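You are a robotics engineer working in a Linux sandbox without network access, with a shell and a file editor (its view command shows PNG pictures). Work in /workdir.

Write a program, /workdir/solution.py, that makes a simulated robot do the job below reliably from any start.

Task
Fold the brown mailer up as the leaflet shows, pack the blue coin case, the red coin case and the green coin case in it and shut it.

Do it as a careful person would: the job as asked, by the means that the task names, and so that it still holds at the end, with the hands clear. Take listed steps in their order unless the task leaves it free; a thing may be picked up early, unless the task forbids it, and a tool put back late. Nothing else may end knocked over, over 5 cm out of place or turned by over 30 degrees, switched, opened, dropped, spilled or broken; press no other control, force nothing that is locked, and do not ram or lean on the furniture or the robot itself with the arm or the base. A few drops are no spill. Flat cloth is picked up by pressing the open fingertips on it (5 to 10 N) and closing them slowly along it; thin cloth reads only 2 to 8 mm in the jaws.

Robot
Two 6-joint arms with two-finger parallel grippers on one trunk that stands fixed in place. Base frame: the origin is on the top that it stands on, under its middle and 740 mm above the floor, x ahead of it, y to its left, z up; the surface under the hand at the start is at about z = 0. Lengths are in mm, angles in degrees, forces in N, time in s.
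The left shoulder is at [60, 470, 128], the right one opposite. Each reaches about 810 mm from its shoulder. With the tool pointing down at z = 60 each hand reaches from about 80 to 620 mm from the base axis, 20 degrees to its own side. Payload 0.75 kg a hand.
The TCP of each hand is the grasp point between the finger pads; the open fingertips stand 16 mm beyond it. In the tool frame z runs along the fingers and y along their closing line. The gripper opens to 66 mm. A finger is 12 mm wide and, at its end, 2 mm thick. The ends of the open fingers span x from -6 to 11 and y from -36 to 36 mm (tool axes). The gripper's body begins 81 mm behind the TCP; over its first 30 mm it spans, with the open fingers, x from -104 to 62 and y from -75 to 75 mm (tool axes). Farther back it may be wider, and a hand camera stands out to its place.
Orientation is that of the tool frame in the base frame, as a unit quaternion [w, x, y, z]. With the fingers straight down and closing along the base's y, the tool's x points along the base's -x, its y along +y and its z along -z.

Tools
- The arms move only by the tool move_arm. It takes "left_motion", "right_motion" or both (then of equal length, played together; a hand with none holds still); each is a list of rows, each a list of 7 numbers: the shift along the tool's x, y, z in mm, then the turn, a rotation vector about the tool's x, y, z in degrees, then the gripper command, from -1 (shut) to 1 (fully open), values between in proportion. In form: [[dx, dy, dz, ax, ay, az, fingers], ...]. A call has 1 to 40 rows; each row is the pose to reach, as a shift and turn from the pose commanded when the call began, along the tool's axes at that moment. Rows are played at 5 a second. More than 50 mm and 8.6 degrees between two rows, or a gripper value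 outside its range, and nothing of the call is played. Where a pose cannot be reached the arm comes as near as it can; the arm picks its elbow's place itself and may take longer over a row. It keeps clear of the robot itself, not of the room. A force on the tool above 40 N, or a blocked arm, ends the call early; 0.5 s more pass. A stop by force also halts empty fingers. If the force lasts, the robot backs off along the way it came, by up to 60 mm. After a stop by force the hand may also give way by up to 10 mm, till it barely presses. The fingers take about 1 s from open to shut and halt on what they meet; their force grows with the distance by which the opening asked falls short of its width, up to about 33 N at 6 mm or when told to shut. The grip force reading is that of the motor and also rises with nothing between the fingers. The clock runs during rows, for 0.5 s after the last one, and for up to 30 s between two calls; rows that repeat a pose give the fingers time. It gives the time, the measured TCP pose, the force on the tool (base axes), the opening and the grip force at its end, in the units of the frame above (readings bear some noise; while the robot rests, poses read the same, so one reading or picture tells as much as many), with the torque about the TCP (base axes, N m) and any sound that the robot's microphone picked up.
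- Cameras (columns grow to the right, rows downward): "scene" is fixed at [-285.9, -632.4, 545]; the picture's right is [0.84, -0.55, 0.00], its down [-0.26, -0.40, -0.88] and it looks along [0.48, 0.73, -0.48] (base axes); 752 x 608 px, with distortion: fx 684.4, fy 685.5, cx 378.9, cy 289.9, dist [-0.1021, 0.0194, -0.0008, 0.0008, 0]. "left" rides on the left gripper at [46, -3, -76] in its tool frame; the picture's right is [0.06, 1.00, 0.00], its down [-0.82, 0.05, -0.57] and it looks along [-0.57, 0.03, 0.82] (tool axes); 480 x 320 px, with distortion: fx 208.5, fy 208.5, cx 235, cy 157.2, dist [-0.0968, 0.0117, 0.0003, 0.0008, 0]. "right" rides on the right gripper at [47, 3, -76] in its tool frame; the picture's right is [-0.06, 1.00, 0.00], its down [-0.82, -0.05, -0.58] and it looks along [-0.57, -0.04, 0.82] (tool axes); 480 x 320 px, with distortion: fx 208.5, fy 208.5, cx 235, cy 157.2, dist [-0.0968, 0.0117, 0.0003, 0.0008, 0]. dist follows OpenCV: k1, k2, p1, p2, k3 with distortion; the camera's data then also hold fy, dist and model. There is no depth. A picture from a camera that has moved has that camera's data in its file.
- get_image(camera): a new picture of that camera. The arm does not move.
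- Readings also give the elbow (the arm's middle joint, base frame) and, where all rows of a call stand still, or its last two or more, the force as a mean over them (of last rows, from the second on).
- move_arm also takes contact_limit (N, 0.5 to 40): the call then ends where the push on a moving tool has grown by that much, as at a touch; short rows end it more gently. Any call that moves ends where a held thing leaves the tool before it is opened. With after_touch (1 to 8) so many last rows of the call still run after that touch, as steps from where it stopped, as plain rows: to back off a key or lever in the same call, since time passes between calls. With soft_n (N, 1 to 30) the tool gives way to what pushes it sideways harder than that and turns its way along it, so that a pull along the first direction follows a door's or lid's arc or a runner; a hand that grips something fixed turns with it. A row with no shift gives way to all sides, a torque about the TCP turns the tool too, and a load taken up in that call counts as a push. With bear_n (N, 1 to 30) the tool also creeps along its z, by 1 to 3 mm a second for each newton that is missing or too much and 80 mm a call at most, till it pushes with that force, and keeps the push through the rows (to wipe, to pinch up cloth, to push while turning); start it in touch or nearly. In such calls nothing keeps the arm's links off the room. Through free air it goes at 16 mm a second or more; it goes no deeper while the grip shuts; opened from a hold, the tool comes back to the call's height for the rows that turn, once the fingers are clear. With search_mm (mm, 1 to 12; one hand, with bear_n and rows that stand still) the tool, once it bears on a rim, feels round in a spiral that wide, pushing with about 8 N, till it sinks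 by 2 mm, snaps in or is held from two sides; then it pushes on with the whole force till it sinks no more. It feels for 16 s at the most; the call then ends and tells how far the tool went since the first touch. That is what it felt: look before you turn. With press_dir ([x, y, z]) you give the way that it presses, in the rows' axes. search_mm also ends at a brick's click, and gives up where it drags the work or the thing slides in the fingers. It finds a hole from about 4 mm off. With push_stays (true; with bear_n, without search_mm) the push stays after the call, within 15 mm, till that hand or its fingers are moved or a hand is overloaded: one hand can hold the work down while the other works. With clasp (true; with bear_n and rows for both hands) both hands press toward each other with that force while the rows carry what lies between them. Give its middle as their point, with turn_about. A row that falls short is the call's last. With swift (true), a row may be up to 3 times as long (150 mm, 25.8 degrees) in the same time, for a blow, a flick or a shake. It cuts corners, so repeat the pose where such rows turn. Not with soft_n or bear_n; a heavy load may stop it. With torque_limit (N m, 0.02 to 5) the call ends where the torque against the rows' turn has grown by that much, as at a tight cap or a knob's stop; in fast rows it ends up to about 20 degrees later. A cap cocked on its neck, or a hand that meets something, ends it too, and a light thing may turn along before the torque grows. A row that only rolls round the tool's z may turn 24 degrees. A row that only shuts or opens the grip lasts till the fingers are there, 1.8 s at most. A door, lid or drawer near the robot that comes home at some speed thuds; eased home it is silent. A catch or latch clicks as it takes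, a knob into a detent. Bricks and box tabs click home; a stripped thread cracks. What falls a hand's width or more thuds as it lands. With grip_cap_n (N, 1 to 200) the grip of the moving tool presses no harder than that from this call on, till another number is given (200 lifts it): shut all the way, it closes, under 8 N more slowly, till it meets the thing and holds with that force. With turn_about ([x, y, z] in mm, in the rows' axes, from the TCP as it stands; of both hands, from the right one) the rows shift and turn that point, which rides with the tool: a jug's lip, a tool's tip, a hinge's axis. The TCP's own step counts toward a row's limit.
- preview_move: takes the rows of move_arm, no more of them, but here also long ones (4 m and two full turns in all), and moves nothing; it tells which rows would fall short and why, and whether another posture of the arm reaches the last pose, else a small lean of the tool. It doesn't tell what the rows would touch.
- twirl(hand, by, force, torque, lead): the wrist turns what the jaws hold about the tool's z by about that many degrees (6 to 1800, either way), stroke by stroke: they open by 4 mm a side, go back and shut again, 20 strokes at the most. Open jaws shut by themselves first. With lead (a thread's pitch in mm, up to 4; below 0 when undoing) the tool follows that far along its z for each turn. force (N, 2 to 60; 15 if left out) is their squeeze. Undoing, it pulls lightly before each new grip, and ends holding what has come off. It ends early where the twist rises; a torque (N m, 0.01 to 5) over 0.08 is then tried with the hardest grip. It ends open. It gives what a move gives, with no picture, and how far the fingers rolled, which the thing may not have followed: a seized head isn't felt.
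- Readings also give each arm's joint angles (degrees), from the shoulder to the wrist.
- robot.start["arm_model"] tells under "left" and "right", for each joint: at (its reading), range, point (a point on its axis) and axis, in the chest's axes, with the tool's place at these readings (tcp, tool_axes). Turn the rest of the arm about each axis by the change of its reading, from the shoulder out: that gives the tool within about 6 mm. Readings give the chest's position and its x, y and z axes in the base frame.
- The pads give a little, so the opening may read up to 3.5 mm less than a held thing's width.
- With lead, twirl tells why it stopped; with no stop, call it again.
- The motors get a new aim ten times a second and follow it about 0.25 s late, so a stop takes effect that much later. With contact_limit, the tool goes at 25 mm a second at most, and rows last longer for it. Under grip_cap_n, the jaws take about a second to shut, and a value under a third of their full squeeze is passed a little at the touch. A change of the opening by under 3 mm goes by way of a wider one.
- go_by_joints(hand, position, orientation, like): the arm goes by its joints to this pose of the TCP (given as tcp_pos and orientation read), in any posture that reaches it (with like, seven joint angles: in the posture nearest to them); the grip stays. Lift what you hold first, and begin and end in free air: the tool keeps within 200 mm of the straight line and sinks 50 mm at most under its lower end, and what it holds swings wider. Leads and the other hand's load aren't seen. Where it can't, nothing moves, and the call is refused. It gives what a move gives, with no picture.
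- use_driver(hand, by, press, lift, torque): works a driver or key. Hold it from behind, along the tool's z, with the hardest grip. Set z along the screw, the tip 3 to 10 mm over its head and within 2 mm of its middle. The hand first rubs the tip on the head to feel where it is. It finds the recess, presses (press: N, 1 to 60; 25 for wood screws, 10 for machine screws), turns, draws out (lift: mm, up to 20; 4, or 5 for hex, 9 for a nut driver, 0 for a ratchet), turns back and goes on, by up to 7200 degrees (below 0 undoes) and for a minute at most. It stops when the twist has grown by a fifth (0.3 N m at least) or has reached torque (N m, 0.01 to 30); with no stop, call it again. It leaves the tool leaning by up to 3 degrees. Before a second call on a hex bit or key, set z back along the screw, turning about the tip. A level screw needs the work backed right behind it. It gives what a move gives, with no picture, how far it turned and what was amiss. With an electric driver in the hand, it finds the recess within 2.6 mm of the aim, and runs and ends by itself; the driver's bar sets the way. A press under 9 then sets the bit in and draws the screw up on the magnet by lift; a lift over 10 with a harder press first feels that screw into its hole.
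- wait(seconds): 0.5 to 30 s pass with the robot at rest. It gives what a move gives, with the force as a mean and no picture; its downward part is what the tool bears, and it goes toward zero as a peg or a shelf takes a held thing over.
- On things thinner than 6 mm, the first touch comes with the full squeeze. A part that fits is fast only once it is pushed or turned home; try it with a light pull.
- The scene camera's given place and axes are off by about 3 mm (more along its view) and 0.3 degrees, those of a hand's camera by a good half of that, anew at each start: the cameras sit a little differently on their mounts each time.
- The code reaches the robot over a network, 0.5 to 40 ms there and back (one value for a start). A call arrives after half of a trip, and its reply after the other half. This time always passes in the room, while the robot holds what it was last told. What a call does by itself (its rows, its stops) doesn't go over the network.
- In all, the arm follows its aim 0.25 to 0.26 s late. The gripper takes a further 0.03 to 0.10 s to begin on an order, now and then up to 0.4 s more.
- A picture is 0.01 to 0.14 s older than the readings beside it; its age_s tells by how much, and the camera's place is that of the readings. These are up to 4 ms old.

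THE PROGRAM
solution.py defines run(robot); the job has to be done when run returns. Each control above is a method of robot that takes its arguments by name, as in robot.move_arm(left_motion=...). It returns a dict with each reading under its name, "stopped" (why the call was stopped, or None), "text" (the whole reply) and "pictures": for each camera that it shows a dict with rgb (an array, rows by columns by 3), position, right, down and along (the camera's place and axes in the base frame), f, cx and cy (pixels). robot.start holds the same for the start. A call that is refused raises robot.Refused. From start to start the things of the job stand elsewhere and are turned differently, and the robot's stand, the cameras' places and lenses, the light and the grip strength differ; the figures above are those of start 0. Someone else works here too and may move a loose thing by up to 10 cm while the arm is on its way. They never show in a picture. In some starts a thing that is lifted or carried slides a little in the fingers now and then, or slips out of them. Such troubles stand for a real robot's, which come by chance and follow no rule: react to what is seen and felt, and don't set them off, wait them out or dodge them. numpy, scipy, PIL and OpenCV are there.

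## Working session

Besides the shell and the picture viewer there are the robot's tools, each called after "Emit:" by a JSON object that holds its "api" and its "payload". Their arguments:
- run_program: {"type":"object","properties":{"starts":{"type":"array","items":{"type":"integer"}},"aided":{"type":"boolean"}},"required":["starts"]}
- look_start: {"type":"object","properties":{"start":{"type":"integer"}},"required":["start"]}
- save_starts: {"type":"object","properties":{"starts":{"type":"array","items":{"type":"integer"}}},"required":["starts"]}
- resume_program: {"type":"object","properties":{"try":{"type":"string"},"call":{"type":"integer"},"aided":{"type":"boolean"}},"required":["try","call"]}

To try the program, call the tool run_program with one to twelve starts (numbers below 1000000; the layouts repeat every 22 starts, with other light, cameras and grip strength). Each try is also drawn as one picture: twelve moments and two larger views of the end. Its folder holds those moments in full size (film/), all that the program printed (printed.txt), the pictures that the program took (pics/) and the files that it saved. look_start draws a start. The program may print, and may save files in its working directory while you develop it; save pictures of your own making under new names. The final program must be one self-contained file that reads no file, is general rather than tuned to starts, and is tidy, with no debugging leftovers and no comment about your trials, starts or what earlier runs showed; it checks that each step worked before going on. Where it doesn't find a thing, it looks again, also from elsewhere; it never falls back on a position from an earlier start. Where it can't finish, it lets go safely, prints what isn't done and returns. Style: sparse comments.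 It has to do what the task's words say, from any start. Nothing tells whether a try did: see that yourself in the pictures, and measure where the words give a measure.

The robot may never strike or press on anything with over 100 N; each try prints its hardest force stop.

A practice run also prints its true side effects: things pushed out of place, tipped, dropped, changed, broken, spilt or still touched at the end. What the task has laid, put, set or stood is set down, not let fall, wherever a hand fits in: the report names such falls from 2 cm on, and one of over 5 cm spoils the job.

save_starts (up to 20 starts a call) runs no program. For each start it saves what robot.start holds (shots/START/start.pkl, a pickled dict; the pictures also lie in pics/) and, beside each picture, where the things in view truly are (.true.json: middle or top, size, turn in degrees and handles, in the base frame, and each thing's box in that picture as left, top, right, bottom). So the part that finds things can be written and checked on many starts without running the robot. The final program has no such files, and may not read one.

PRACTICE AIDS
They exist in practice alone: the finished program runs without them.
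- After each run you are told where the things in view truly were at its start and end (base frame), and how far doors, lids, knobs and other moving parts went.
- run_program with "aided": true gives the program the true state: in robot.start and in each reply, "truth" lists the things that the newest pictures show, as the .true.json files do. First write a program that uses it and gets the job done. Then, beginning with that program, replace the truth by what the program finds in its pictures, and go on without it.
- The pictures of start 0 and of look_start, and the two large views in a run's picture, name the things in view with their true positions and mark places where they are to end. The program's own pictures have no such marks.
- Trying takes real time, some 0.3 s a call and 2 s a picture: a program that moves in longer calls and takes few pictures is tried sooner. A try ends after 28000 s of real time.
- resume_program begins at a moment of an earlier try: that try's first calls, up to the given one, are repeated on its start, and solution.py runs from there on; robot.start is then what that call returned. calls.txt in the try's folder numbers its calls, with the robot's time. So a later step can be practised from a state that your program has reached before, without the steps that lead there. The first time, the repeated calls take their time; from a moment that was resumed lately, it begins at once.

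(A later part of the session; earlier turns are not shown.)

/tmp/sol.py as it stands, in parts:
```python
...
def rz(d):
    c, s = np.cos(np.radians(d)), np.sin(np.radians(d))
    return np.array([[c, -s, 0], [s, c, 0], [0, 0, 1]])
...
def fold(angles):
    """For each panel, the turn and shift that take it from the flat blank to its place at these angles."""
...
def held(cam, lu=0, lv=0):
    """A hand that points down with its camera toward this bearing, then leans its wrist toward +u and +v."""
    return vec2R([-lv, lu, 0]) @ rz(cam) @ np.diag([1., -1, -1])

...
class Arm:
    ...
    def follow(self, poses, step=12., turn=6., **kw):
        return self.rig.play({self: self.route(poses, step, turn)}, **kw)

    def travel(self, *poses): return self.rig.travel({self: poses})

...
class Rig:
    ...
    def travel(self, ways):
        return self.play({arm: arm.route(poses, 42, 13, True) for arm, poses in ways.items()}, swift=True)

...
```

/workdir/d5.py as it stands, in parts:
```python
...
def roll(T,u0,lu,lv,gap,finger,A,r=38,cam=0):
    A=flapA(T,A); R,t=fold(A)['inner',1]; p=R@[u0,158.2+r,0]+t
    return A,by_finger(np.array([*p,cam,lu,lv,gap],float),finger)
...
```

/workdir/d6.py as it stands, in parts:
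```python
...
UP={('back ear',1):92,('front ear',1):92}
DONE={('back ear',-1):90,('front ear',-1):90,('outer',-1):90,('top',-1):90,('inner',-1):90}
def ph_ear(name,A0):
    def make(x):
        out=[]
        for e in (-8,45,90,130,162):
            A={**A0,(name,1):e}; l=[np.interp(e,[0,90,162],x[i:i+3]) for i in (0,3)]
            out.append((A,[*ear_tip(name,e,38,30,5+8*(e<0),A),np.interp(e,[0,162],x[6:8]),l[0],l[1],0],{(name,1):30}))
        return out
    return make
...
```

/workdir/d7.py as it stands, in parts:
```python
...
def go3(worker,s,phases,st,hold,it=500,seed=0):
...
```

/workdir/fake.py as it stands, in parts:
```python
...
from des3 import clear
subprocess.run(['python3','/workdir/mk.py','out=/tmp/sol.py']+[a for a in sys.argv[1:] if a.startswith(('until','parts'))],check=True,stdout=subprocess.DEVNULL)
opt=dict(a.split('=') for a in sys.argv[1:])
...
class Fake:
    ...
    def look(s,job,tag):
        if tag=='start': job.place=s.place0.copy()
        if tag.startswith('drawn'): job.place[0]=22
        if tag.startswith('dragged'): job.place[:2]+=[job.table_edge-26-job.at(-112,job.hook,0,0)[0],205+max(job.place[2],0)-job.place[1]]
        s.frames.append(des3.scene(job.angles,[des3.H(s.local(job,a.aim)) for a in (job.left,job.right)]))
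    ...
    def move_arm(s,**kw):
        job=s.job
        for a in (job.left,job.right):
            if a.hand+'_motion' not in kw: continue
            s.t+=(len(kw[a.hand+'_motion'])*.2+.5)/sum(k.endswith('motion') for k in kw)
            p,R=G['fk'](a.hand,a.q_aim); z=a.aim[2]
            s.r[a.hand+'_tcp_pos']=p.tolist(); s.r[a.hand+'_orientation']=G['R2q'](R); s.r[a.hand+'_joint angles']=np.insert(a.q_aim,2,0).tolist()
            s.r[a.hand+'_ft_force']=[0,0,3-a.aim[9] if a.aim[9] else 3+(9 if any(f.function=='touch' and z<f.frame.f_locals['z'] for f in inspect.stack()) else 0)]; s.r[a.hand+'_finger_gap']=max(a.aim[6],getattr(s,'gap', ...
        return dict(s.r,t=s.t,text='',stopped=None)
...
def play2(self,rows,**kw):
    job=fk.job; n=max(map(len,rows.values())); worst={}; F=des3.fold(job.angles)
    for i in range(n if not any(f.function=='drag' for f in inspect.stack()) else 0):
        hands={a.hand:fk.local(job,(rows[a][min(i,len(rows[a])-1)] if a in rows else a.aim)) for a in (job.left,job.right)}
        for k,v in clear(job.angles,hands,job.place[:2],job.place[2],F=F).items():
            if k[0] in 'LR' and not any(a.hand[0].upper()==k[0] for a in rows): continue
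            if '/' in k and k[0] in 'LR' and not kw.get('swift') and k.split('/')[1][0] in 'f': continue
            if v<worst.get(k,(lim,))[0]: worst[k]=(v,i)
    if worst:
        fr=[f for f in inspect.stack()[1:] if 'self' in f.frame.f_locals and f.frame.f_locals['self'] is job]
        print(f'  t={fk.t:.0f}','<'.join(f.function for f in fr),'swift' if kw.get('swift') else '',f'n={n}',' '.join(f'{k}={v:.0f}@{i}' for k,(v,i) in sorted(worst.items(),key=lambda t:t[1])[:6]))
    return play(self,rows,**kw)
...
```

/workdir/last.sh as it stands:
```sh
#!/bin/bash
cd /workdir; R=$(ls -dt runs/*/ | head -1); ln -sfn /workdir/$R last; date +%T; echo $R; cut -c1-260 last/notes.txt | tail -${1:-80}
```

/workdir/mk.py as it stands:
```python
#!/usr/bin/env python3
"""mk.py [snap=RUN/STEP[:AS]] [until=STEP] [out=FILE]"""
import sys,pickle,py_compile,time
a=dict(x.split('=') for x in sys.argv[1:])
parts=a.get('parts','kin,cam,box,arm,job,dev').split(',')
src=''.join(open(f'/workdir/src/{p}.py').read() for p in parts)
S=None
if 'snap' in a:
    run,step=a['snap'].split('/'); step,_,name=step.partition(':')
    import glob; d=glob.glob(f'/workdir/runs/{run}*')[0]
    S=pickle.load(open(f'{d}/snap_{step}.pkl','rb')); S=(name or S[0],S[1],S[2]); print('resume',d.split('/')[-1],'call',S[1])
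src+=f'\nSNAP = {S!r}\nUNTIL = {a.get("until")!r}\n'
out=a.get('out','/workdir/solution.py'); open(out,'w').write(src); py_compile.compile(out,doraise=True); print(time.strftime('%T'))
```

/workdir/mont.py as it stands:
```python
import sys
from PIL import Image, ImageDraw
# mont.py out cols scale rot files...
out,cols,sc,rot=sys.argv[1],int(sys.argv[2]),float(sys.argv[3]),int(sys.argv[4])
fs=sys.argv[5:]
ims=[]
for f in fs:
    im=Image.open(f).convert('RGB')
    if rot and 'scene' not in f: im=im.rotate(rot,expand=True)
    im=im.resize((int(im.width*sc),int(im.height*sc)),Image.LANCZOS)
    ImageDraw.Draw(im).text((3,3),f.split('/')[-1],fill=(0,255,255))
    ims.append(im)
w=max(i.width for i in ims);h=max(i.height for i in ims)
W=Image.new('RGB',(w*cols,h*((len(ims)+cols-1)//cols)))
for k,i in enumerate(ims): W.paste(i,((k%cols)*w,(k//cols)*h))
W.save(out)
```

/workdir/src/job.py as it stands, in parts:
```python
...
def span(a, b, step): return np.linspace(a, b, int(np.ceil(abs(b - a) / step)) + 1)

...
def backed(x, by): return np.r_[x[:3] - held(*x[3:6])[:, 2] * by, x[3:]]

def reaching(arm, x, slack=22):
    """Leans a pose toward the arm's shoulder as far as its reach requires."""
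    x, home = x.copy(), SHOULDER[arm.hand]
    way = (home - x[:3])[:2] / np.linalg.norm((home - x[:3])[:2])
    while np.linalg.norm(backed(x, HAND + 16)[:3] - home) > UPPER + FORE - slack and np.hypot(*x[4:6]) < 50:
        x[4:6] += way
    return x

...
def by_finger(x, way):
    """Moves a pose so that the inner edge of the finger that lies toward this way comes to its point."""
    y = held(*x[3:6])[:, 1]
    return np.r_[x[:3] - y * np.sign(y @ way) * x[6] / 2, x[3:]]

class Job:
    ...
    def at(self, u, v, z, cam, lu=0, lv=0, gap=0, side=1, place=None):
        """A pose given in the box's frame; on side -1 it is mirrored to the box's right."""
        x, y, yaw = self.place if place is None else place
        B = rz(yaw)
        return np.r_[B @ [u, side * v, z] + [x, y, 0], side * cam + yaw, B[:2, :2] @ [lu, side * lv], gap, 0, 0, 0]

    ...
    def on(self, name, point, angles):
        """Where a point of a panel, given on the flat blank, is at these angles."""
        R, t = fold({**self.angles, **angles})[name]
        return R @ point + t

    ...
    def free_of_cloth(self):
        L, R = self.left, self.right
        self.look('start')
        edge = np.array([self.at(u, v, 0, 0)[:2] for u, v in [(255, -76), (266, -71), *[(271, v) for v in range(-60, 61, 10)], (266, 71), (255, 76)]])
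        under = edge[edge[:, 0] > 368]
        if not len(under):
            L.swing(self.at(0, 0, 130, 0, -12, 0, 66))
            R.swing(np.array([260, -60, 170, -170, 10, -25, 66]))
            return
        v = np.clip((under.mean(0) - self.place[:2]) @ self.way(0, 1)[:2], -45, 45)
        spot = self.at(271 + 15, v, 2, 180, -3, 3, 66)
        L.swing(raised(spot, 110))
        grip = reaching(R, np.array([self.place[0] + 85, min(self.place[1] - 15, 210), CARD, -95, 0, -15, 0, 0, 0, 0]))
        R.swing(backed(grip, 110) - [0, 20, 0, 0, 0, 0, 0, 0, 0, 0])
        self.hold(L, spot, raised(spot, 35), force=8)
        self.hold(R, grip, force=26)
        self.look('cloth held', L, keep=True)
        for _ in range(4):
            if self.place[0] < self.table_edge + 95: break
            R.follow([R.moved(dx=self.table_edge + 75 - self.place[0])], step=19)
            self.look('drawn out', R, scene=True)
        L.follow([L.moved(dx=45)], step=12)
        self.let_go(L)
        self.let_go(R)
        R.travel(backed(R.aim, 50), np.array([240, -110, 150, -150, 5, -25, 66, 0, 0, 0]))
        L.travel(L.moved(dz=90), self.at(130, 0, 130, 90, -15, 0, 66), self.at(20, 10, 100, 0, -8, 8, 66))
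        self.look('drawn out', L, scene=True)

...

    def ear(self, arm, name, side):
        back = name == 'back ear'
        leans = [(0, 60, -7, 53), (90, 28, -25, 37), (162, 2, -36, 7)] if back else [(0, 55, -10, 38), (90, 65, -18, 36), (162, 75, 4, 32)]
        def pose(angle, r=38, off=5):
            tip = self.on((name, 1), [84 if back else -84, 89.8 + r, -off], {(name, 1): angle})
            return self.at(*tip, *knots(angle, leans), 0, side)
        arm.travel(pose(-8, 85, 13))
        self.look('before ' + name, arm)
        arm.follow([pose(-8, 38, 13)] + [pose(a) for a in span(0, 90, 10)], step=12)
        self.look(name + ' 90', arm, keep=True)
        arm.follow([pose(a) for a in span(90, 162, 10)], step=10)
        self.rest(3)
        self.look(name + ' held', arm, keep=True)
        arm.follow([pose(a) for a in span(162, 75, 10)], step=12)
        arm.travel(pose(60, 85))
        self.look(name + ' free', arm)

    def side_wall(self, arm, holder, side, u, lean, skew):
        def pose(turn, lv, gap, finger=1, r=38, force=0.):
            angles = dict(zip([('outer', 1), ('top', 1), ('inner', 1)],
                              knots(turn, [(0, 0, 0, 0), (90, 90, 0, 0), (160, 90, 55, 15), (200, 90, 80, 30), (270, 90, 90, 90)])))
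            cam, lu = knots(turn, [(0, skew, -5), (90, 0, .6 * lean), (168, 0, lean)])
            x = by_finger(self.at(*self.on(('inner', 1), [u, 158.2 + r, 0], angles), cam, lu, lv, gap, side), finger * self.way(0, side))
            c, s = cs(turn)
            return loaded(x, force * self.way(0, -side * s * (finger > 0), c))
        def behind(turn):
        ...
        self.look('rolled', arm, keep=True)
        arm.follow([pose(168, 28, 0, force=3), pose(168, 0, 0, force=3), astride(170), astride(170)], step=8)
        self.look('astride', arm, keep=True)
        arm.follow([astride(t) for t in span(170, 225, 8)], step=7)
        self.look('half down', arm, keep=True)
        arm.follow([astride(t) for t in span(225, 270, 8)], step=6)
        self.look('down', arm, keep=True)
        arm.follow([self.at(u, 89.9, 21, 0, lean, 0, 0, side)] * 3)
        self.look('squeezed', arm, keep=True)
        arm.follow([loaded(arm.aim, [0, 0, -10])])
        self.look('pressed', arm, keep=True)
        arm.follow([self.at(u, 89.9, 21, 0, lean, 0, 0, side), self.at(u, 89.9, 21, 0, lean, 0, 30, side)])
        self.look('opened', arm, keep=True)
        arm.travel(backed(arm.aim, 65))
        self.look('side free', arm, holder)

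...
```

Emit:
{"api": "resume_program", "payload": {"try": "037_start7", "call": 144, "aided": true}}

```text
start 7: the program ran to its end; ended at 175 s after 15 calls; force stops 0; side effects: sale mailer front is still touched; sale mailer right inner is still touched; picture: runs/038_start7/film.png
truly, at the start (base frame, mm): brown mailer middle [127.0, 150.0, 2.0], turned -85.0 degrees; blue coin case middle [214.0, -195.0, 12.0], turned 118.0 degrees; brown mailer inside top [131.0, 151.0, 3.0], turned -85.0 degrees; red coin case middle [137.0, -232.0, 12.0], turned 110.0 degrees; green coin case middle [60.0, -268.0, 12.0], turned 121.0 degrees; brown mailer right lid wing middle [305.0, 63.0, 2.0], turned to -0.0 degrees (shut 90.0, open 0.0); brown mailer right back ear middle [221.0, 44.0, 2.0], turned to -0.0 degrees (shut 90.0, open 0.0); brown tray middle [460.0, -230.0, 15.0], turned -90.0 degrees; brown mailer right wall top middle [142.0, -4.0, 2.0], turned to -0.0 degrees (shut 90.0, open 0.0); brown mailer right outer wall middle [139.0, 28.0, 2.0], turned to 0.0 degrees (shut 90.0, open 0.0); brown mailer right inner wall middle [145.0, -35.0, 2.0], turned to -0.0 degrees (shut 90.0, open 0.0); brown mailer lid middle [294.0, 166.0, 2.0], turned to 0.4 degrees (shut 90.0, open 0.0); brown mailer back wall middle [212.0, 158.0, 2.0], turned to 0.2 degrees (shut 90.0, open 0.0); red cloth middle [432.0, 130.0, 10.0], its own corners [[385.0, 322.0, 1.0], [374.0, -63.0, 1.0], [503.0, -63.0, 1.0], [478.0, 325.0, 2.0]], 41% lying open; brown mailer tuck flap middle [373.0, 173.0, 3.0], turned to 0.1 degrees (shut 90.0, open 0.0); grey goods tray middle [137.0, -232.0, 6.0], turned 115.0 degrees
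truly, at the end (base frame, mm): brown mailer middle [158.0, 201.0, 2.0], turned -49.0 degrees; blue coin case middle [214.0, -195.0, 12.0], turned 118.0 degrees; brown mailer inside top [161.0, 203.0, 3.0], turned -49.0 degrees; red coin case middle [137.0, -232.0, 12.0], turned 110.0 degrees; green coin case middle [60.0, -268.0, 12.0], turned 121.0 degrees; brown mailer right inner wall middle [196.0, 156.0, 69.0], turned to 13.4 degrees (shut 90.0, open 0.0); brown mailer left front ear middle [37.0, 247.0, 29.0], turned to -6.2 degrees (shut 90.0, open 0.0); brown mailer right wall top middle [217.0, 133.0, 61.0], turned to 62.3 degrees (shut 90.0, open 0.0); brown mailer front wall middle [114.0, 163.0, 30.0], turned to 84.6 degrees (shut 90.0, open 0.0); brown mailer right outer wall middle [219.0, 130.0, 31.0], turned to 90.8 degrees (shut 90.0, open 0.0); brown mailer left outer wall middle [78.0, 293.0, 2.0], turned to 0.3 degrees (shut 90.0, open 0.0); brown mailer left wall top middle [57.0, 318.0, 2.0], turned to -0.0 degrees (shut 90.0, open 0.0); brown mailer back wall middle [210.0, 245.0, 28.0], turned to 64.4 degrees (shut 90.0, open 0.0); brown mailer lid middle [231.0, 264.0, 106.0], turned to 8.5 degrees (shut 90.0, open 0.0); brown mailer right lid wing middle [299.0, 186.0, 106.0], turned to 0.2 degrees (shut 90.0, open 0.0); brown mailer left back ear middle [135.0, 332.0, 26.0], turned to -1.0 degrees (shut 90.0, open 0.0)
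truly, parts that move: brown mailer right lid wing turns from 90 (shut) to 0 (open) degrees: -0 at the start, -0 to 0.3 on the way, 0.2 at the end; brown mailer right back ear turns from 90 (shut) to 0 (open) degrees: -0 at the start, -1.1 to 144.5 on the way, 101 at the end; brown mailer right wall top turns from 90 (shut) to 0 (open) degrees: -0 at the start, -0 to 62.3 on the way, 62.3 at the end; brown mailer right outer wall turns from 90 (shut) to 0 (open) degrees: 0 at the start, 0 to 90.8 on the way, 90.8 at the end; brown mailer right inner wall turns from 90 (shut) to 0 (open) degrees: -0 at the start, -0 to 13.8 on the way, 13.4 at the end; brown mailer lid turns from 90 (shut) to 0 (open) degrees: 0.4 at the start, 0.4 to 9.1 on the way, 8.5 at the end; brown mailer back wall turns from 90 (shut) to 0 (open) degrees: 0.2 at the start, 0.2 to 79.8 on the way, 64.4 at the end; brown mailer tuck flap turns from 90 (shut) to 0 (open) degrees: 0.1 at the start, 0.1 to 1.5 on the way, 1.5 at the end
ERROR
```

```bash
cd /workdir && ./last.sh 100 | grep -v '^       l'
```

```text
01:09:50
runs/038_start7/
== right_wall 144 162.1
[146] before flap t=163.8 [156.0, 195.0, 2.0] -50.0 0 back=63.5 front=85.1 Lback ear=-1.0 Lfront ear=-6.2 Rback ear=82.3
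       r tip [   9.1 -211.2   63.1] miss [-0.6  0.9  0. ] F [-10.6  -1.3   1. ] gap 60.2 shift [ 2.   0.  -7.1]
[149] lifted t=166.5 [155.0, 194.0, 18.0] -50.0 17 front=68.1 Lback ear=-1.0 Lfront ear=-6.2 Rback ear=82.2 Rfront ear=92.1
       r tip [   8.1 -211.9   25.4] miss [-1.6  0.2 -0.8] F [1.5 0.1 2.4] gap 60.2 shift [ 2.   0.  -7.1]
[152] hooked t=169.2 [157.0, 201.0, 2.0] -50.0 0 front=84.8 Lback ear=-1.0 Lfront ear=-6.2 Rback ear=82.2 Rfront ear=92.1 Rinner=5.4 Router=7.6 Rtop=5.8
       r tip [  12.  -184.5   26.2] miss [ 2.4 -4.4  0.1] F [-8.6 -6.   1.3] gap 60.4 shift [ 2.   0.  -7.1]
[155] flap up t=172.3 [158.0, 201.0, 2.0] -49.0 0 front=84.6 Lback ear=-1.0 Lfront ear=-6.2 Rback ear=86.3 Rfront ear=92.1 Rinner=6.4 Router=83.5 Rtop=7.2
       r tip [ -8.6 -81.1 113.4] miss [0.1 0.8 1.6] F [-11.1  -7.8  -2.8] gap 30.0 shift [ 2.   0.  -7.1]
[157] rolled t=174.6 [158.0, 201.0, 2.0] -49.0 0 back=64.4 front=84.6 Lfront ear=-6.2 lid=8.5 Rback ear=101.1 Rfront ear=96.2 Rinner=13.8 Router=90.8 Rtop=61.5
       r tip [ -8.9 -39.2  81.3] miss [ 0.3 -0.6  1.9] F [4.  2.3 5.1] gap 28.8 shift [ 2.   0.  -7.1]
Traceback (most recent call last):
  File "solution.py", line 727, in run
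    getattr(job, s)()
    ~~~~~~~~~~~~~~~^^
  File "solution.py", line 654, in right_wall
    self.side_wall(self.right, self.left, -1, -8, -18, 38)
    ~~~~~~~~~~~~~~^^^^^^^^^^^^^^^^^^^^^^^^^^^^^^^^^^^^^^^^
  File "solution.py", line 624, in side_wall
    arm.follow([pose(168, 28, 0, force=3), pose(168, 0, 0, force=3), astride(170), astride(170)], step=8)
    ~~~~~~~~~~^^^^^^^^^^^^^^^^^^^^^^^^^^^^^^^^^^^^^^^^^^^^^^^^^^^^^^^^^^^^^^^^^^^^^^^^^^^^^^^^^^^^^^^^^^^
  File "solution.py", line 256, in follow
    return self.rig.play({self: self.route(poses, step, turn)}, **kw)
           ~~~~~~~~~~~~~^^^^^^^^^^^^^^^^^^^^^^^^^^^^^^^^^^^^^^^^^^^^^
  File "solution.py", line 321, in play
    cmds = {arm: self.even(arm.cmd, arm.commands(r, steady), *longest) for arm, r in rows.items()}
                                    ~~~~~~~~~~~~^^^^^^^^^^^
  File "solution.py", line 246, in commands
    qs.append(self.solve(x, qs[-1]))
              ~~~~~~~~~~^^^^^^^^^^^
  File "solution.py", line 215, in solve
    raise Stuck(f'the {self.hand} arm cannot reach {np.round(x[:6])}')
<run_path>.Stuck: the right arm cannot reach [184. 157.  72.  40. -14. -12.]

[159] error t=174.6 [158.0, 201.0, 2.0] -49.0 0 back=64.4 front=84.6 Lfront ear=-6.2 lid=8.5 Rback ear=101.0 Rfront ear=95.4 Rinner=13.4 Router=90.8 Rtop=62.2
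       r tip [ -8.9 -39.2  81.3] miss [ 0.3 -0.6  1.9] F [4.  2.3 5.1] gap 28.8 shift [ 2.   0.  -7.1]
```

```bash
cd /workdir && python3 - <<'E'
s=open('src/job.py').read()
s=s.replace("(90, 0, .6 * lean), (168, 0, lean)])","(90, 0, .6 * lean), (168, 0, lean - 7), (200, 0, lean - 7), (260, 0, lean)])")
open('src/job.py','w').write(s)
E
python3 fake.py start=7 lim=14 2>&1 | tail -16 | cut -c1-220 | grep -v ==; ./mk.py snap=037/right_wall
```

```text
  t=134 ear<right_ears swift n=4 R:front earR/f-1=12@1
  t=138 ear<right_ears  n=5 R:front earR/g1=10@3
  t=143 ear<right_ears  n=6 R:front earR/g1=10@0
  t=144 ear<right_ears swift n=4 R:front earR/f1=8@0
  t=162 side_wall<right_wall  n=4 R:front/g-1=12@2 R:front earR/g-1=12@2 R:front earR/g1=13@1

resume 037_start7 call 144
01:10:08
```

Emit:
{"api": "resume_program", "payload": {"try": "037_start7", "call": 144, "aided": true}}

```text
start 7: the program ran to its end; ended at 185 s after 28 calls; force stops 0; side effects: sale mailer front is still touched; sale mailer right inner is still touched; picture: runs/039_start7/film.png
truly, at the start (base frame, mm): brown mailer middle [127.0, 150.0, 2.0], turned -85.0 degrees; blue coin case middle [214.0, -195.0, 12.0], turned 118.0 degrees; brown mailer inside top [131.0, 151.0, 3.0], turned -85.0 degrees; red coin case middle [137.0, -232.0, 12.0], turned 110.0 degrees; green coin case middle [60.0, -268.0, 12.0], turned 121.0 degrees; brown mailer right lid wing middle [305.0, 63.0, 2.0], turned to -0.0 degrees (shut 90.0, open 0.0); brown mailer right back ear middle [221.0, 44.0, 2.0], turned to -0.0 degrees (shut 90.0, open 0.0); brown tray middle [460.0, -230.0, 15.0], turned -90.0 degrees; brown mailer right wall top middle [142.0, -4.0, 2.0], turned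 to -0.0 degrees (shut 90.0, open 0.0); brown mailer right outer wall middle [139.0, 28.0, 2.0], turned to 0.0 degrees (shut 90.0, open 0.0); brown mailer right inner wall middle [145.0, -35.0, 2.0], turned to -0.0 degrees (shut 90.0, open 0.0); brown mailer lid middle [294.0, 166.0, 2.0], turned to 0.4 degrees (shut 90.0, open 0.0); brown mailer back wall middle [212.0, 158.0, 2.0], turned to 0.2 degrees (shut 90.0, open 0.0); red cloth middle [432.0, 130.0, 10.0], its own corners [[385.0, 322.0, 1.0], [374.0, -63.0, 1.0], [503.0, -63.0, 1.0], [478.0, 325.0, 2.0]], 41% lying open; brown mailer tuck flap middle [373.0, 173.0, 3.0], turned to 0.1 degrees (shut 90.0, open 0.0); grey goods tray middle [137.0, -232.0, 6.0], turned 115.0 degrees
truly, at the end (base frame, mm): brown mailer middle [160.0, 197.0, 2.0], turned -51.0 degrees; blue coin case middle [214.0, -195.0, 12.0], turned 118.0 degrees; brown mailer inside top [163.0, 200.0, 3.0], turned -51.0 degrees; red coin case middle [137.0, -232.0, 12.0], turned 110.0 degrees; green coin case middle [60.0, -268.0, 12.0], turned 121.0 degrees; brown mailer right inner wall middle [217.0, 127.0, 66.0], turned to 68.0 degrees (shut 90.0, open 0.0); brown mailer left front ear middle [41.0, 248.0, 29.0], turned to -6.2 degrees (shut 90.0, open 0.0); brown mailer right wall top middle [235.0, 105.0, 57.0], turned to 38.3 degrees (shut 90.0, open 0.0); brown mailer front wall middle [114.0, 161.0, 30.0], turned to 84.1 degrees (shut 90.0, open 0.0); brown mailer left outer wall middle [83.0, 293.0, 2.0], turned to 0.9 degrees (shut 90.0, open 0.0); brown mailer left wall top middle [63.0, 318.0, 2.0], turned to -0.0 degrees (shut 90.0, open 0.0); brown mailer right lid wing middle [300.0, 178.0, 107.0], turned to 0.2 degrees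 (shut 90.0, open 0.0); brown mailer left back ear middle [141.0, 329.0, 26.0], turned to -1.0 degrees (shut 90.0, open 0.0); brown mailer back wall middle [213.0, 240.0, 28.0], turned to 64.5 degrees (shut 90.0, open 0.0); brown mailer left inner wall middle [43.0, 343.0, 3.0], turned to -0.0 degrees (shut 90.0, open 0.0); brown mailer lid middle [235.0, 258.0, 106.0], turned to 7.7 degrees (shut 90.0, open 0.0)
truly, parts that move: brown mailer right lid wing turns from 90 (shut) to 0 (open) degrees: -0 at the start, -0 to 0.2 on the way, 0.2 at the end; brown mailer right back ear turns from 90 (shut) to 0 (open) degrees: -0 at the start, -0 to 101.2 on the way, 82.3 at the end; brown mailer right wall top turns from 90 (shut) to 0 (open) degrees: -0 at the start, -0 to 66.2 on the way, 38.3 at the end; brown mailer right outer wall turns from 90 (shut) to 0 (open) degrees: 0 at the start, 0 to 91.3 on the way, 62.7 at the end; brown mailer right inner wall turns from 90 (shut) to 0 (open) degrees: -0 at the start, -0 to 108.7 on the way, 68 at the end; brown mailer lid turns from 90 (shut) to 0 (open) degrees: 0.4 at the start, 0.4 to 8.5 on the way, 7.7 at the end; brown mailer back wall turns from 90 (shut) to 0 (open) degrees: 0.2 at the start, 0.2 to 64.5 on the way, 64.5 at the end; brown mailer tuck flap turns from 90 (shut) to 0 (open) degrees: 0.1 at the start, 0.1 to 0.1 on the way, 0.1 at the end
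ERROR
```

```bash
cd /workdir && ./last.sh 100 | grep -v '^       l' | tail -24
```

```text
       r tip [ -9.4 -78.7  40.8] miss [-1.4 11.2 19.8] F [-12.3  -5.8   3.1] gap 30.8 shift [ 2.   0.  -7.1]
   # 170 stopped in row 4 (right hand): the held thing left the tool; the commanded pose is now the measured one
Traceback (most recent call last):
  File "solution.py", line 727, in run
    getattr(job, s)()
    ~~~~~~~~~~~~~~~^^
  File "solution.py", line 654, in right_wall
    self.side_wall(self.right, self.left, -1, -8, -18, 38)
    ~~~~~~~~~~~~~~^^^^^^^^^^^^^^^^^^^^^^^^^^^^^^^^^^^^^^^^
  File "solution.py", line 636, in side_wall
    arm.travel(backed(arm.aim, 65))
    ~~~~~~~~~~^^^^^^^^^^^^^^^^^^^^^
  File "solution.py", line 258, in travel
    def travel(self, *poses): return self.rig.travel({self: poses})
                                     ~~~~~~~~~~~~~~~^^^^^^^^^^^^^^^
  File "solution.py", line 317, in travel
    return self.play({arm: arm.route(poses, 42, 13, True) for arm, poses in ways.items()}, swift=True)
           ~~~~~~~~~^^^^^^^^^^^^^^^^^^^^^^^^^^^^^^^^^^^^^^^^^^^^^^^^^^^^^^^^^^^^^^^^^^^^^^^^^^^^^^^^^^
  File "solution.py", line 335, in play
    raise Stuck(str(self.last['stopped'] or 'out of reach'))
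<run_path>.Stuck: stopped in row 4 (right hand): the held thing left the tool; the commanded pose is now the measured one

[172] error t=184.5 [160.0, 197.0, 2.0] -51.0 0 front=84.1 Lback ear=-1.0 Lfront ear=-6.2 Louter=0.9 Rback ear=82.3 Rfront ear=92.1 Rinner=68.0 Router=62.7 Rtop=38.3
       r tip [-20.  -83.   69.6] miss [0. 0. 0.] F [3.  1.1 3.4] gap 29.8 shift [ 2.   0.  -7.1]
```

```bash
cd /workdir && ./last.sh 100 | grep -v '^       l' | sed -n 12,27p; ls last/pics; python3 mont.py v/a.png 3 0.85 180 $(ls last/pics/*right.png | tail -9)
```

```text
[157] rolled t=174.4 [158.0, 201.0, 2.0] -49.0 0 back=64.4 front=84.6 Lfront ear=-6.2 lid=8.5 Rback ear=101.2 Rfront ear=102.4 Rinner=13.5 Router=91.3 Rtop=58.6
       r tip [ -9.8 -39.8  83.6] miss [-0.1 -1.2  4.3] F [10.1  5.6  2.2] gap 27.7 shift [ 2.   0.  -7.1]
[159] astride t=177.2 [158.0, 201.0, 2.0] -49.0 0 back=64.3 front=84.6 Lfront ear=-6.2 Rback ear=88.6 Rfront ear=92.1 Rinner=13.5 Router=84.6 Rtop=66.2
       r tip [ -9.1 -78.4  74.6] miss [-1.1  1.6  3.9] F [10.9 12.   3.3] gap 60.2 shift [ 2.   0.  -7.1]
[161] half down t=178.9 [159.0, 199.0, 2.0] -50.0 0 back=64.3 front=84.7 Lfront ear=-6.2 Rback ear=88.4 Rfront ear=92.1 Rinner=86.5 Router=87.8 Rtop=40.6
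       r tip [ -9.8 -76.7  41. ] miss [-1.8  2.7  6.7] F [-9.8 -6.4  4.7] gap 42.0 shift [ 2.   0.  -7.1]
[163] down t=180.2 [159.0, 199.0, 2.0] -50.0 0 back=64.4 front=84.7 Lfront ear=-6.2 Rback ear=88.9 Rfront ear=92.1 Rinner=104.9 Router=88.9 Rtop=30.6
       r tip [ -9.9 -79.3  40.6] miss [-1.9 11.6 19.3] F [13.5 14.8  5.8] gap 27.8 shift [ 2.   0.  -7.1]
[165] squeezed t=181.0 [159.0, 199.0, 2.0] -50.0 0 back=64.4 front=84.6 Lfront ear=-6.2 Rback ear=89.0 Rfront ear=92.1 Rinner=107.8 Router=89.1 Rtop=27.9
       r tip [ -9.9 -79.4  40.6] miss [-1.9 10.5 19.6] F [-12.8  -8.1   3.4] gap 27.2 shift [ 2.   0.  -7.1]
[167] pressed t=181.7 [159.0, 199.0, 2.0] -50.0 0 back=64.5 front=84.6 Lfront ear=-6.2 Rback ear=89.1 Rfront ear=92.1 Rinner=108.7 Router=89.1 Rtop=27.0
       r tip [ -9.9 -79.3  40.5] miss [-1.9 10.6 19.5] F [-7.3 -2.2 11. ] gap 27.1 shift [ 2.   0.  -7.1]
[169] opened t=183.1 [160.0, 198.0, 2.0] -51.0 0 back=64.5 front=84.5 Lfront ear=-6.2 Rback ear=88.9 Rfront ear=92.1 Rinner=104.8 Router=88.9 Rtop=27.7
       r tip [ -9.4 -78.7  40.8] miss [-1.4 11.2 19.8] F [-12.3  -5.8   3.1] gap 30.8 shift [ 2.   0.  -7.1]
   # 170 stopped in row 4 (right hand): the held thing left the tool; the commanded pose is now the measured one
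Traceback (most recent call last):
171_right.json
171_right.png
173_right.json
173_right.png
176_right.json
176_right.png
179_right.json
179_right.png
182_right.json
182_right.png
183_left.json
183_left.png
185_right.json
185_right.png
187_right.json
187_right.png
189_right.json
189_right.png
191_right.json
191_right.png
193_right.json
193_right.png
196_right.json
196_right.png
198_right.json
198_right.png
200_left.json
200_left.png
201_right.json
201_right.png
```

View /workdir/v/a.png

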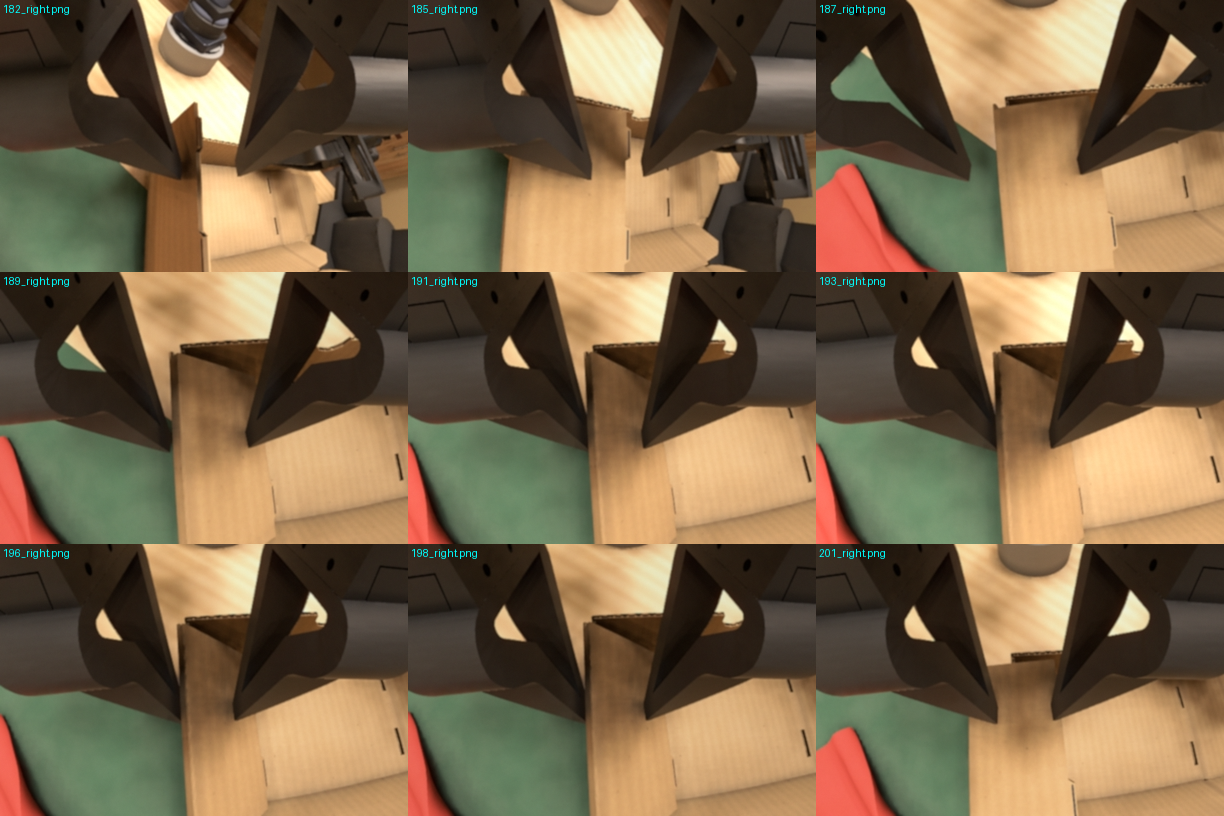

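```bash
cd /workdir && python3 - <<'E'
s=open('src/job.py').read()
s=s.replace("    def side_wall(","""    def right_back(self, arm, side):
        \"\"\"Folding an ear leans the back wall out; this stands it up again by that ear.\"\"\"
        def pose(angle, gap):
            return self.at(*self.on(('back ear', 1), [55.5 + 26, 89.8 + 33, 1.5], {'back': angle, ('back ear', 1): 88}), 0, 62 - angle, 0, gap, side)
        now = self.angles['back']
        arm.travel(backed(pose(now, 36), 50))
        arm.follow([pose(now, 36), pose(now, 0), pose(now, 0)], step=12)
        self.look('ear pinched', arm, keep=True)
        arm.follow([pose(a, 0) for a in span(now, 89, 4)], step=5, turn=4)
        self.look('ear down', arm, keep=True)
        arm.follow([pose(89, 30), pose(89, 30)])
        arm.travel(backed(arm.aim, 55))
        self.look('back righted', arm, scene=True)

    def side_wall(""")
s=s.replace("        self.side_wall(self.right,","        self.right_back(self.right, -1)\n        self.side_wall(self.right,")
s=s.replace("""        self.look('squeezed', arm, keep=True)
""","""        self.look('squeezed', arm, keep=True)
""").replace("""self.at(u, 89.9, 21, 0, lean, 0, 30, side)])
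        self.look('opened'""","""self.at(u, 89.9, 21, 0, lean, 0, 44, side)])
        self.look('opened'""")
open('src/job.py','w').write(s)
E
python3 fake.py start=7 lim=14 2>&1 | tail -20 | cut -c1-220 | grep -v ==; ./mk.py snap=037/right_wall
```

```text
  t=40 front_wall  n=11 L:table=4@5
  t=76 release_front<crease_back swift n=4 L:front/f-1=10@0
  t=134 ear<right_ears swift n=4 R:front earR/f-1=12@1
  t=138 ear<right_ears  n=5 R:front earR/g1=10@3
  t=143 ear<right_ears  n=6 R:front earR/g1=10@0
  t=144 ear<right_ears swift n=4 R:front earR/f1=8@0
  t=148 right_back<right_wall  n=7 R:lid/cam=8@4 R:wingR/cam=8@4
  t=150 right_back<right_wall  n=3 R:wingR/cam=13@0 R:lid/cam=14@0
  t=170 side_wall<right_wall  n=4 R:front/g-1=12@2 R:front earR/g-1=12@2 R:front earR/g1=13@1

resume 037_start7 call 144
01:15:33
```

```bash
cd /workdir && sed -i 's/0, 62 - angle, 0, gap, side)/0, 57 - angle, 0, gap, side)/' src/job.py && ./mk.py snap=037/right_wall
```

```text
resume 037_start7 call 144
01:15:41
```

Emit:
{"api": "resume_program", "payload": {"try": "037_start7", "call": 144, "aided": true}}

```text
start 7: the program ran to its end; ended at 162 s after 2 calls; force stops 0; side effects: sale mailer front is still touched; picture: runs/040_start7/film.png
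truly, at the start (base frame, mm): brown mailer middle [127.0, 150.0, 2.0], turned -85.0 degrees; blue coin case middle [214.0, -195.0, 12.0], turned 118.0 degrees; brown mailer inside top [131.0, 151.0, 3.0], turned -85.0 degrees; red coin case middle [137.0, -232.0, 12.0], turned 110.0 degrees; green coin case middle [60.0, -268.0, 12.0], turned 121.0 degrees; brown mailer right lid wing middle [305.0, 63.0, 2.0], turned to -0.0 degrees (shut 90.0, open 0.0); brown mailer right back ear middle [221.0, 44.0, 2.0], turned to -0.0 degrees (shut 90.0, open 0.0); brown tray middle [460.0, -230.0, 15.0], turned -90.0 degrees; brown mailer right wall top middle [142.0, -4.0, 2.0], turned to -0.0 degrees (shut 90.0, open 0.0); brown mailer right outer wall middle [139.0, 28.0, 2.0], turned to 0.0 degrees (shut 90.0, open 0.0); brown mailer right inner wall middle [145.0, -35.0, 2.0], turned to -0.0 degrees (shut 90.0, open 0.0); brown mailer lid middle [294.0, 166.0, 2.0], turned to 0.4 degrees (shut 90.0, open 0.0); brown mailer back wall middle [212.0, 158.0, 2.0], turned to 0.2 degrees (shut 90.0, open 0.0); red cloth middle [432.0, 130.0, 10.0], its own corners [[385.0, 322.0, 1.0], [374.0, -63.0, 1.0], [503.0, -63.0, 1.0], [478.0, 325.0, 2.0]], 41% lying open; brown mailer tuck flap middle [373.0, 173.0, 3.0], turned to 0.1 degrees (shut 90.0, open 0.0); grey goods tray middle [137.0, -232.0, 6.0], turned 115.0 degrees
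truly, at the end (base frame, mm): brown mailer middle [156.0, 195.0, 2.0], turned -50.0 degrees; blue coin case middle [214.0, -195.0, 12.0], turned 118.0 degrees; brown mailer inside top [159.0, 198.0, 3.0], turned -50.0 degrees; red coin case middle [137.0, -232.0, 12.0], turned 110.0 degrees; green coin case middle [60.0, -268.0, 12.0], turned 121.0 degrees; brown mailer right wall top middle [256.0, 76.0, 2.0], turned to 0.1 degrees (shut 90.0, open 0.0); brown mailer left front ear middle [37.0, 244.0, 29.0], turned to -6.2 degrees (shut 90.0, open 0.0); brown mailer right outer wall middle [235.0, 101.0, 2.0], turned to 0.0 degrees (shut 90.0, open 0.0); brown mailer right inner wall middle [276.0, 52.0, 2.0], turned to 0.2 degrees (shut 90.0, open 0.0); brown mailer front wall middle [112.0, 158.0, 30.0], turned to 85.1 degrees (shut 90.0, open 0.0); brown mailer right back ear middle [251.0, 153.0, 37.0], turned to 82.3 degrees (shut 90.0, open 0.0); brown mailer right front ear middle [188.0, 105.0, 31.0], turned to 92.1 degrees (shut 90.0, open 0.0); brown mailer left outer wall middle [78.0, 289.0, 2.0], turned to 0.3 degrees (shut 90.0, open 0.0); brown mailer left wall top middle [57.0, 314.0, 2.0], turned to -0.0 degrees (shut 90.0, open 0.0); brown mailer right lid wing middle [298.0, 179.0, 106.0], turned to 0.2 degrees (shut 90.0, open 0.0); brown mailer left back ear middle [135.0, 327.0, 26.0], turned to -1.0 degrees (shut 90.0, open 0.0)
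truly, parts that move: brown mailer right lid wing turns from 90 (shut) to 0 (open) degrees: -0 at the start, -0 to 0.2 on the way, 0.2 at the end; brown mailer right back ear turns from 90 (shut) to 0 (open) degrees: -0 at the start, -0 to 82.3 on the way, 82.3 at the end; brown mailer right wall top turns from 90 (shut) to 0 (open) degrees: -0 at the start, -0 to 0.1 on the way, 0.1 at the end; brown mailer right outer wall turns from 90 (shut) to 0 (open) degrees: 0 at the start, 0 to 0 on the way, 0 at the end; brown mailer right inner wall turns from 90 (shut) to 0 (open) degrees: -0 at the start, -0 to 0.2 on the way, 0.2 at the end; brown mailer lid turns from 90 (shut) to 0 (open) degrees: 0.4 at the start, 0.4 to 0.4 on the way, 0.4 at the end; brown mailer back wall turns from 90 (shut) to 0 (open) degrees: 0.2 at the start, 0.2 to 0.2 on the way, 0.2 at the end; brown mailer tuck flap turns from 90 (shut) to 0 (open) degrees: 0.1 at the start, 0.1 to 0.1 on the way, 0.1 at the end
ERROR
```

```bash
cd /workdir && ./last.sh 100 | grep -v '^       l' | sed 's/Lback ear=-1.0 //; s/Lfront ear=-6.2 //'
```

```text
01:16:30
runs/040_start7/
== right_wall 144 162.1
Traceback (most recent call last):
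  File "solution.py", line 742, in run
    getattr(job, s)()
    ~~~~~~~~~~~~~~~^^
  File "solution.py", line 668, in right_wall
    self.right_back(self.right, -1)
    ~~~~~~~~~~~~~~~^^^^^^^^^^^^^^^^
  File "solution.py", line 602, in right_back
    arm.travel(backed(pose(now, 36), 50))
    ~~~~~~~~~~^^^^^^^^^^^^^^^^^^^^^^^^^^^
  File "solution.py", line 258, in travel
    def travel(self, *poses): return self.rig.travel({self: poses})
                                     ~~~~~~~~~~~~~~~^^^^^^^^^^^^^^^
  File "solution.py", line 317, in travel
    return self.play({arm: arm.route(poses, 42, 13, True) for arm, poses in ways.items()}, swift=True)
           ~~~~~~~~~^^^^^^^^^^^^^^^^^^^^^^^^^^^^^^^^^^^^^^^^^^^^^^^^^^^^^^^^^^^^^^^^^^^^^^^^^^^^^^^^^^
  File "solution.py", line 321, in play
    cmds = {arm: self.even(arm.cmd, arm.commands(r, steady), *longest) for arm, r in rows.items()}
                                    ~~~~~~~~~~~~^^^^^^^^^^^
  File "solution.py", line 246, in commands
    qs.append(self.solve(x, qs[-1]))
              ~~~~~~~~~~^^^^^^^^^^^
  File "solution.py", line 215, in solve
    raise Stuck(f'the {self.hand} arm cannot reach {np.round(x[:6])}')
<run_path>.Stuck: the right arm cannot reach [242. 136.  78.  28.  -2. -11.]

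[146] error t=162.1 [156.0, 195.0, 2.0] -50.0 0 front=85.1 Rback ear=82.3 Rfront ear=92.1
       r tip [  12.1 -137.7   34.5] miss [-0.6  0.2 -0.3] F [-10.3  -2.9   0.8] gap 0.1 shift [ 2.   0.  -7.1]
```

```bash
cd /workdir && python3 - <<'E'
s=open('fake.py').read()
s=s.replace("a.startswith(('until','parts'))","a.startswith(('until','parts','snap'))")
s=s.replace("        job=s.job\n        for a in","        job=s.job\n        if 'snap' in opt and not s.t: s.r=dict(job.rig.last)\n        for a in")
open('fake.py','w').write(s)
s=open('src/job.py').read()
s=s.replace("0, 57 - angle, 0, gap, side)","0, 53 - angle, 6, gap, side)").replace("arm.travel(backed(pose(now, 36), 50))","arm.travel(reaching(arm, backed(pose(now, 36), 45)))")
open('src/job.py','w').write(s)
E
python3 fake.py snap=037/right_wall lim=14 2>&1 | tail -20 | cut -c1-220 | grep -v ==; ./mk.py snap=037/right_wall
```

```text
  t=2 right_back<right_wall  n=6 R:reach=-50@3
ERROR
Traceback (most recent call last):
  File "<string>", line 742, in run
  File "<string>", line 668, in right_wall
  File "<string>", line 603, in right_back
  File "<string>", line 256, in follow
  File "/workdir/fake.py", line 57, in play2
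    return play(self,rows,**kw)
  File "<string>", line 321, in play
  File "<string>", line 246, in commands
  File "<string>", line 215, in solve
Stuck: the right arm cannot reach [243. 148.  48.  40.  -5. -13.]


resume 037_start7 call 144
01:16:47
```

```bash
cd /workdir && cat > d9.py <<'E'
from d7 import *
def ph_roll2(A0):
    def make(x):
        u0,lu0,lu1,cam0,cam1,lu2=x; A={**A0,**UP}; tc={('inner',1):60,('outer',1):60,('top',1):60,('front ear',1):50,('back ear',1):50}
        out=[(A,by_finger(np.array([u0,228,8,cam0,lu0,45,60.]),1),tc)]
        for T,lv,gap,f,cam in ((45,36,50,1,(cam0+cam1)/2),(90,30,30,1,cam1),(168,32,28,1,cam1),(168,0,0,-1,0),(180,0,60,-1,0),(225,0,42,-1,0),(270,0,10,-1,0)):
            out.append((*roll(T,u0,np.interp(T,[0,168,200,260],[lu0,lu1,lu1,lu2]),lv,gap,f,A,cam=cam),tc))
        return out
    return make
def ph_right(A0):
    def make(x):
        out=[]
        for b,up,g in ((72,45,36),(72,0,36),(89,0,4),(89,50,30)):
            A={**A0,**UP,'back':b,'lid':3,('back ear',1):88}; R,t=fold(A)['back ear',1]; p=R@[81.5,122.8,1.5]+t; l=x[0]-b
            p=p-held(0,l,x[1])[:,2]*up
            out.append((A,[*p,0,l,x[1],g],{('back ear',1):70}))
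        return out
    return make
B={'front':86,'back':86,'lid':3}
if sys.argv[1]=='R':
    for st in ((160,150,55),(150,180,42)): go3('right',-1,[(ph_right(B),[60,0],[6,2]),(ph_roll2(B),[-8,-4,-20,40,15,-16],[8,8,8,12,8,6])],st,(54,29),it=400)
else:
    B={**B,**DONE}
    for st in ((78,178,60),(130,155,50)): go3('left',1,[(ph_roll2(B),[-8,-4,-10,0,0,-10],[8,8,8,12,8,6])],st,(42,17),it=300)
    go3('left',1,[(ph_ear('back ear',B),[-7,-25,-36,53,37,7,60,2],[8]*6+[15,15]),(ph_ear('front ear',{**B,('back ear',1):92}),[-10,-18,4,38,36,32,55,75],[8]*6+[15,15])],(78,178,60),(42,17),it=300)
E
time (python3 d9.py R > /tmp/a.txt & python3 d9.py L > /tmp/b.txt; wait); cat /tmp/a.txt /tmp/b.txt
```

```text
right station [140. 166.  51.  60.  37.] [0.6 0.2]
   [57.  2.] W:front earL/f1=7@2 W:wingL/cam=19@1 R:reach=19@1 W:lid/cam=19@2 W:front earL/f-1=25@3 card/tray=26@0 W:front/f-1=26@2 W:back/f-1=27@2
   [-11.  -5. -19.  47.  21. -11.] W:front/g-1=16@7 W:wingL/cam=24@7 W:lid/cam=24@7 R:pole=24@4 W:tuck/cam=25@3 card/tray=26@0 W:table=26@0 W:front earL/f-1=27@7
right station [149. 174.  48.  59.  34.] [0.6 0.2]
   [57.  4.] W:front earL/f1=7@2 R:reach=18@1 W:wingL/cam=19@1 W:lid/cam=19@2 W:front earL/f-1=25@3 card/tray=25@0 W:front/f-1=26@2 W:back/f-1=27@2
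   [-10.  -3. -20.  42.  15. -11.] W:front/g-1=16@7 W:wingL/cam=24@7 W:lid/cam=24@7 card/tray=25@0 W:table=26@0 W:front earL/f-1=27@7 roll=28@0 W:outerL/g-1=28@3
left station [118. 170.  60.  43.  14.] [0.5]
   [-22.  -3.  -2.   3.   0.  -2.] hands/cam=11@4 hands/rail=16@5 H:outerR/g-1=18@0 H:topR/f-1=19@0 H:innerR/f-1=19@0 W:front/f-1=20@7 W:wingL/cam=24@3 W:lid/cam=24@6
left station [193. 136.  64.  42.  15.] [0.5]
   [-23.  -3.  -0.   4.   0.  -1.] hands/cam=12@4 hands/rail=17@5 H:outerR/g-1=18@0 H:innerR/f-1=19@0 H:topR/f-1=19@0 W:front/f-1=20@7 W:wingL/cam=23@3 W:lid/cam=23@6
left station [ 95. 178.  64.  42.  16.] [0.8 0.6]
   [ -7. -24. -36.  55.  41.  10.  62.  -4.] hands/cam=9@4 W:wingL/cam=16@4 W:back/f-1=16@4 W:lid/cam=17@4 H:outerR/g-1=17@0 H:topR/f-1=18@0 H:innerR/f-1=18@0 W:front earL/big=20@4
   [-12. -26.   2.  38.  35.  34.  61.  83.] W:front/f-1=9@4 H:outerR/g-1=17@0 W:wingL/rail=18@4 H:topR/f-1=18@0 H:innerR/f-1=18@0 W:front earL/f-1=19@3 W:lid/rail=22@4 W:back earL/g1=23@4
real	0m49.589s
user	1m28.693s
sys	0m0.786s
```

```bash
cd /workdir && python3 - <<'E'
s=open('src/job.py').read()
s=s.replace("0, 53 - angle, 6, gap, side)","0, 57 - angle, 3, gap, side)")
s=s.replace("        self.right_back(self.right, -1)\n        self.side_wall(self.right, self.left, -1, -8, -18, 38)","""        L, R = self.left, self.right
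        R.travel(self.at(0, 175, 80, 40, -15, 35, 30, -1))
        self.shift_box(L, (146, 171, 49))
        self.right_back(R, -1)
        self.side_wall(R, L, -1, -10, -12, 44)""")
s=s.replace("""    def ear(self""","""    def shift_box(self, arm, goal):
        \"\"\"Carries the box that this hand holds by the front wall to another place.\"\"\"
        start, goal, hand = self.place.copy(), np.array(goal, float), arm.aim.copy()
        def carried(t):
            place = start + (goal - start) * t
            B = rz(place[2] - start[2])[:2, :2]
            return np.r_[place[:2] + B @ (hand[:2] - start[:2]), hand[2], hand[3] + place[2] - start[2], B @ hand[4:6], 0, 0, 0, -10 * (t == 1)]
        arm.follow([carried(t) for t in np.linspace(0, 1, 9)], step=10, turn=4)
        self.place = goal
        self.look('shifted', arm)

    def ear(self""")
s=s.replace("[(0, skew, -5), (90, 0, .6 * lean), (168, 0, lean - 7), (200, 0, lean - 7), (260, 0, lean)])","[(0, skew, -4), (90, .4 * skew, lean), (168, .4 * skew, lean - 8), (200, 0, lean - 8), (260, 0, lean)])\n            cam *= lv > 0")
open('src/job.py','w').write(s)
E
sed -i "s/f.function=='drag'/f.function in ('drag','shift_box')/" fake.py
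python3 fake.py snap=037/right_wall lim=14 2>&1 | tail -20 | cut -c1-220 | grep -v ==; ./mk.py snap=037/right_wall
```

```text
  t=4 right_back<right_wall  n=6 R:reach=-50@2
ERROR
Traceback (most recent call last):
  File "<string>", line 757, in run
  File "<string>", line 683, in right_wall
  File "<string>", line 614, in right_back
  File "<string>", line 256, in follow
  File "/workdir/fake.py", line 57, in play2
    return play(self,rows,**kw)
  File "<string>", line 321, in play
  File "<string>", line 246, in commands
  File "<string>", line 215, in solve
Stuck: the right arm cannot reach [239. 139.  48.  49.  -3.  -9.]


resume 037_start7 call 144
01:18:11
```

```bash
cd /workdir && sed -i 's/0, 57 - angle, 3, gap, side)/0, 17 - .55 * angle, 3, gap, side)/' src/job.py; python3 fake.py snap=037/right_wall lim=14 2>&1 | tail -20 | cut -c1-220 | grep -v ==; ./mk.py snap=037/right_wall
```

```text
resume 037_start7 call 144
01:18:24
```

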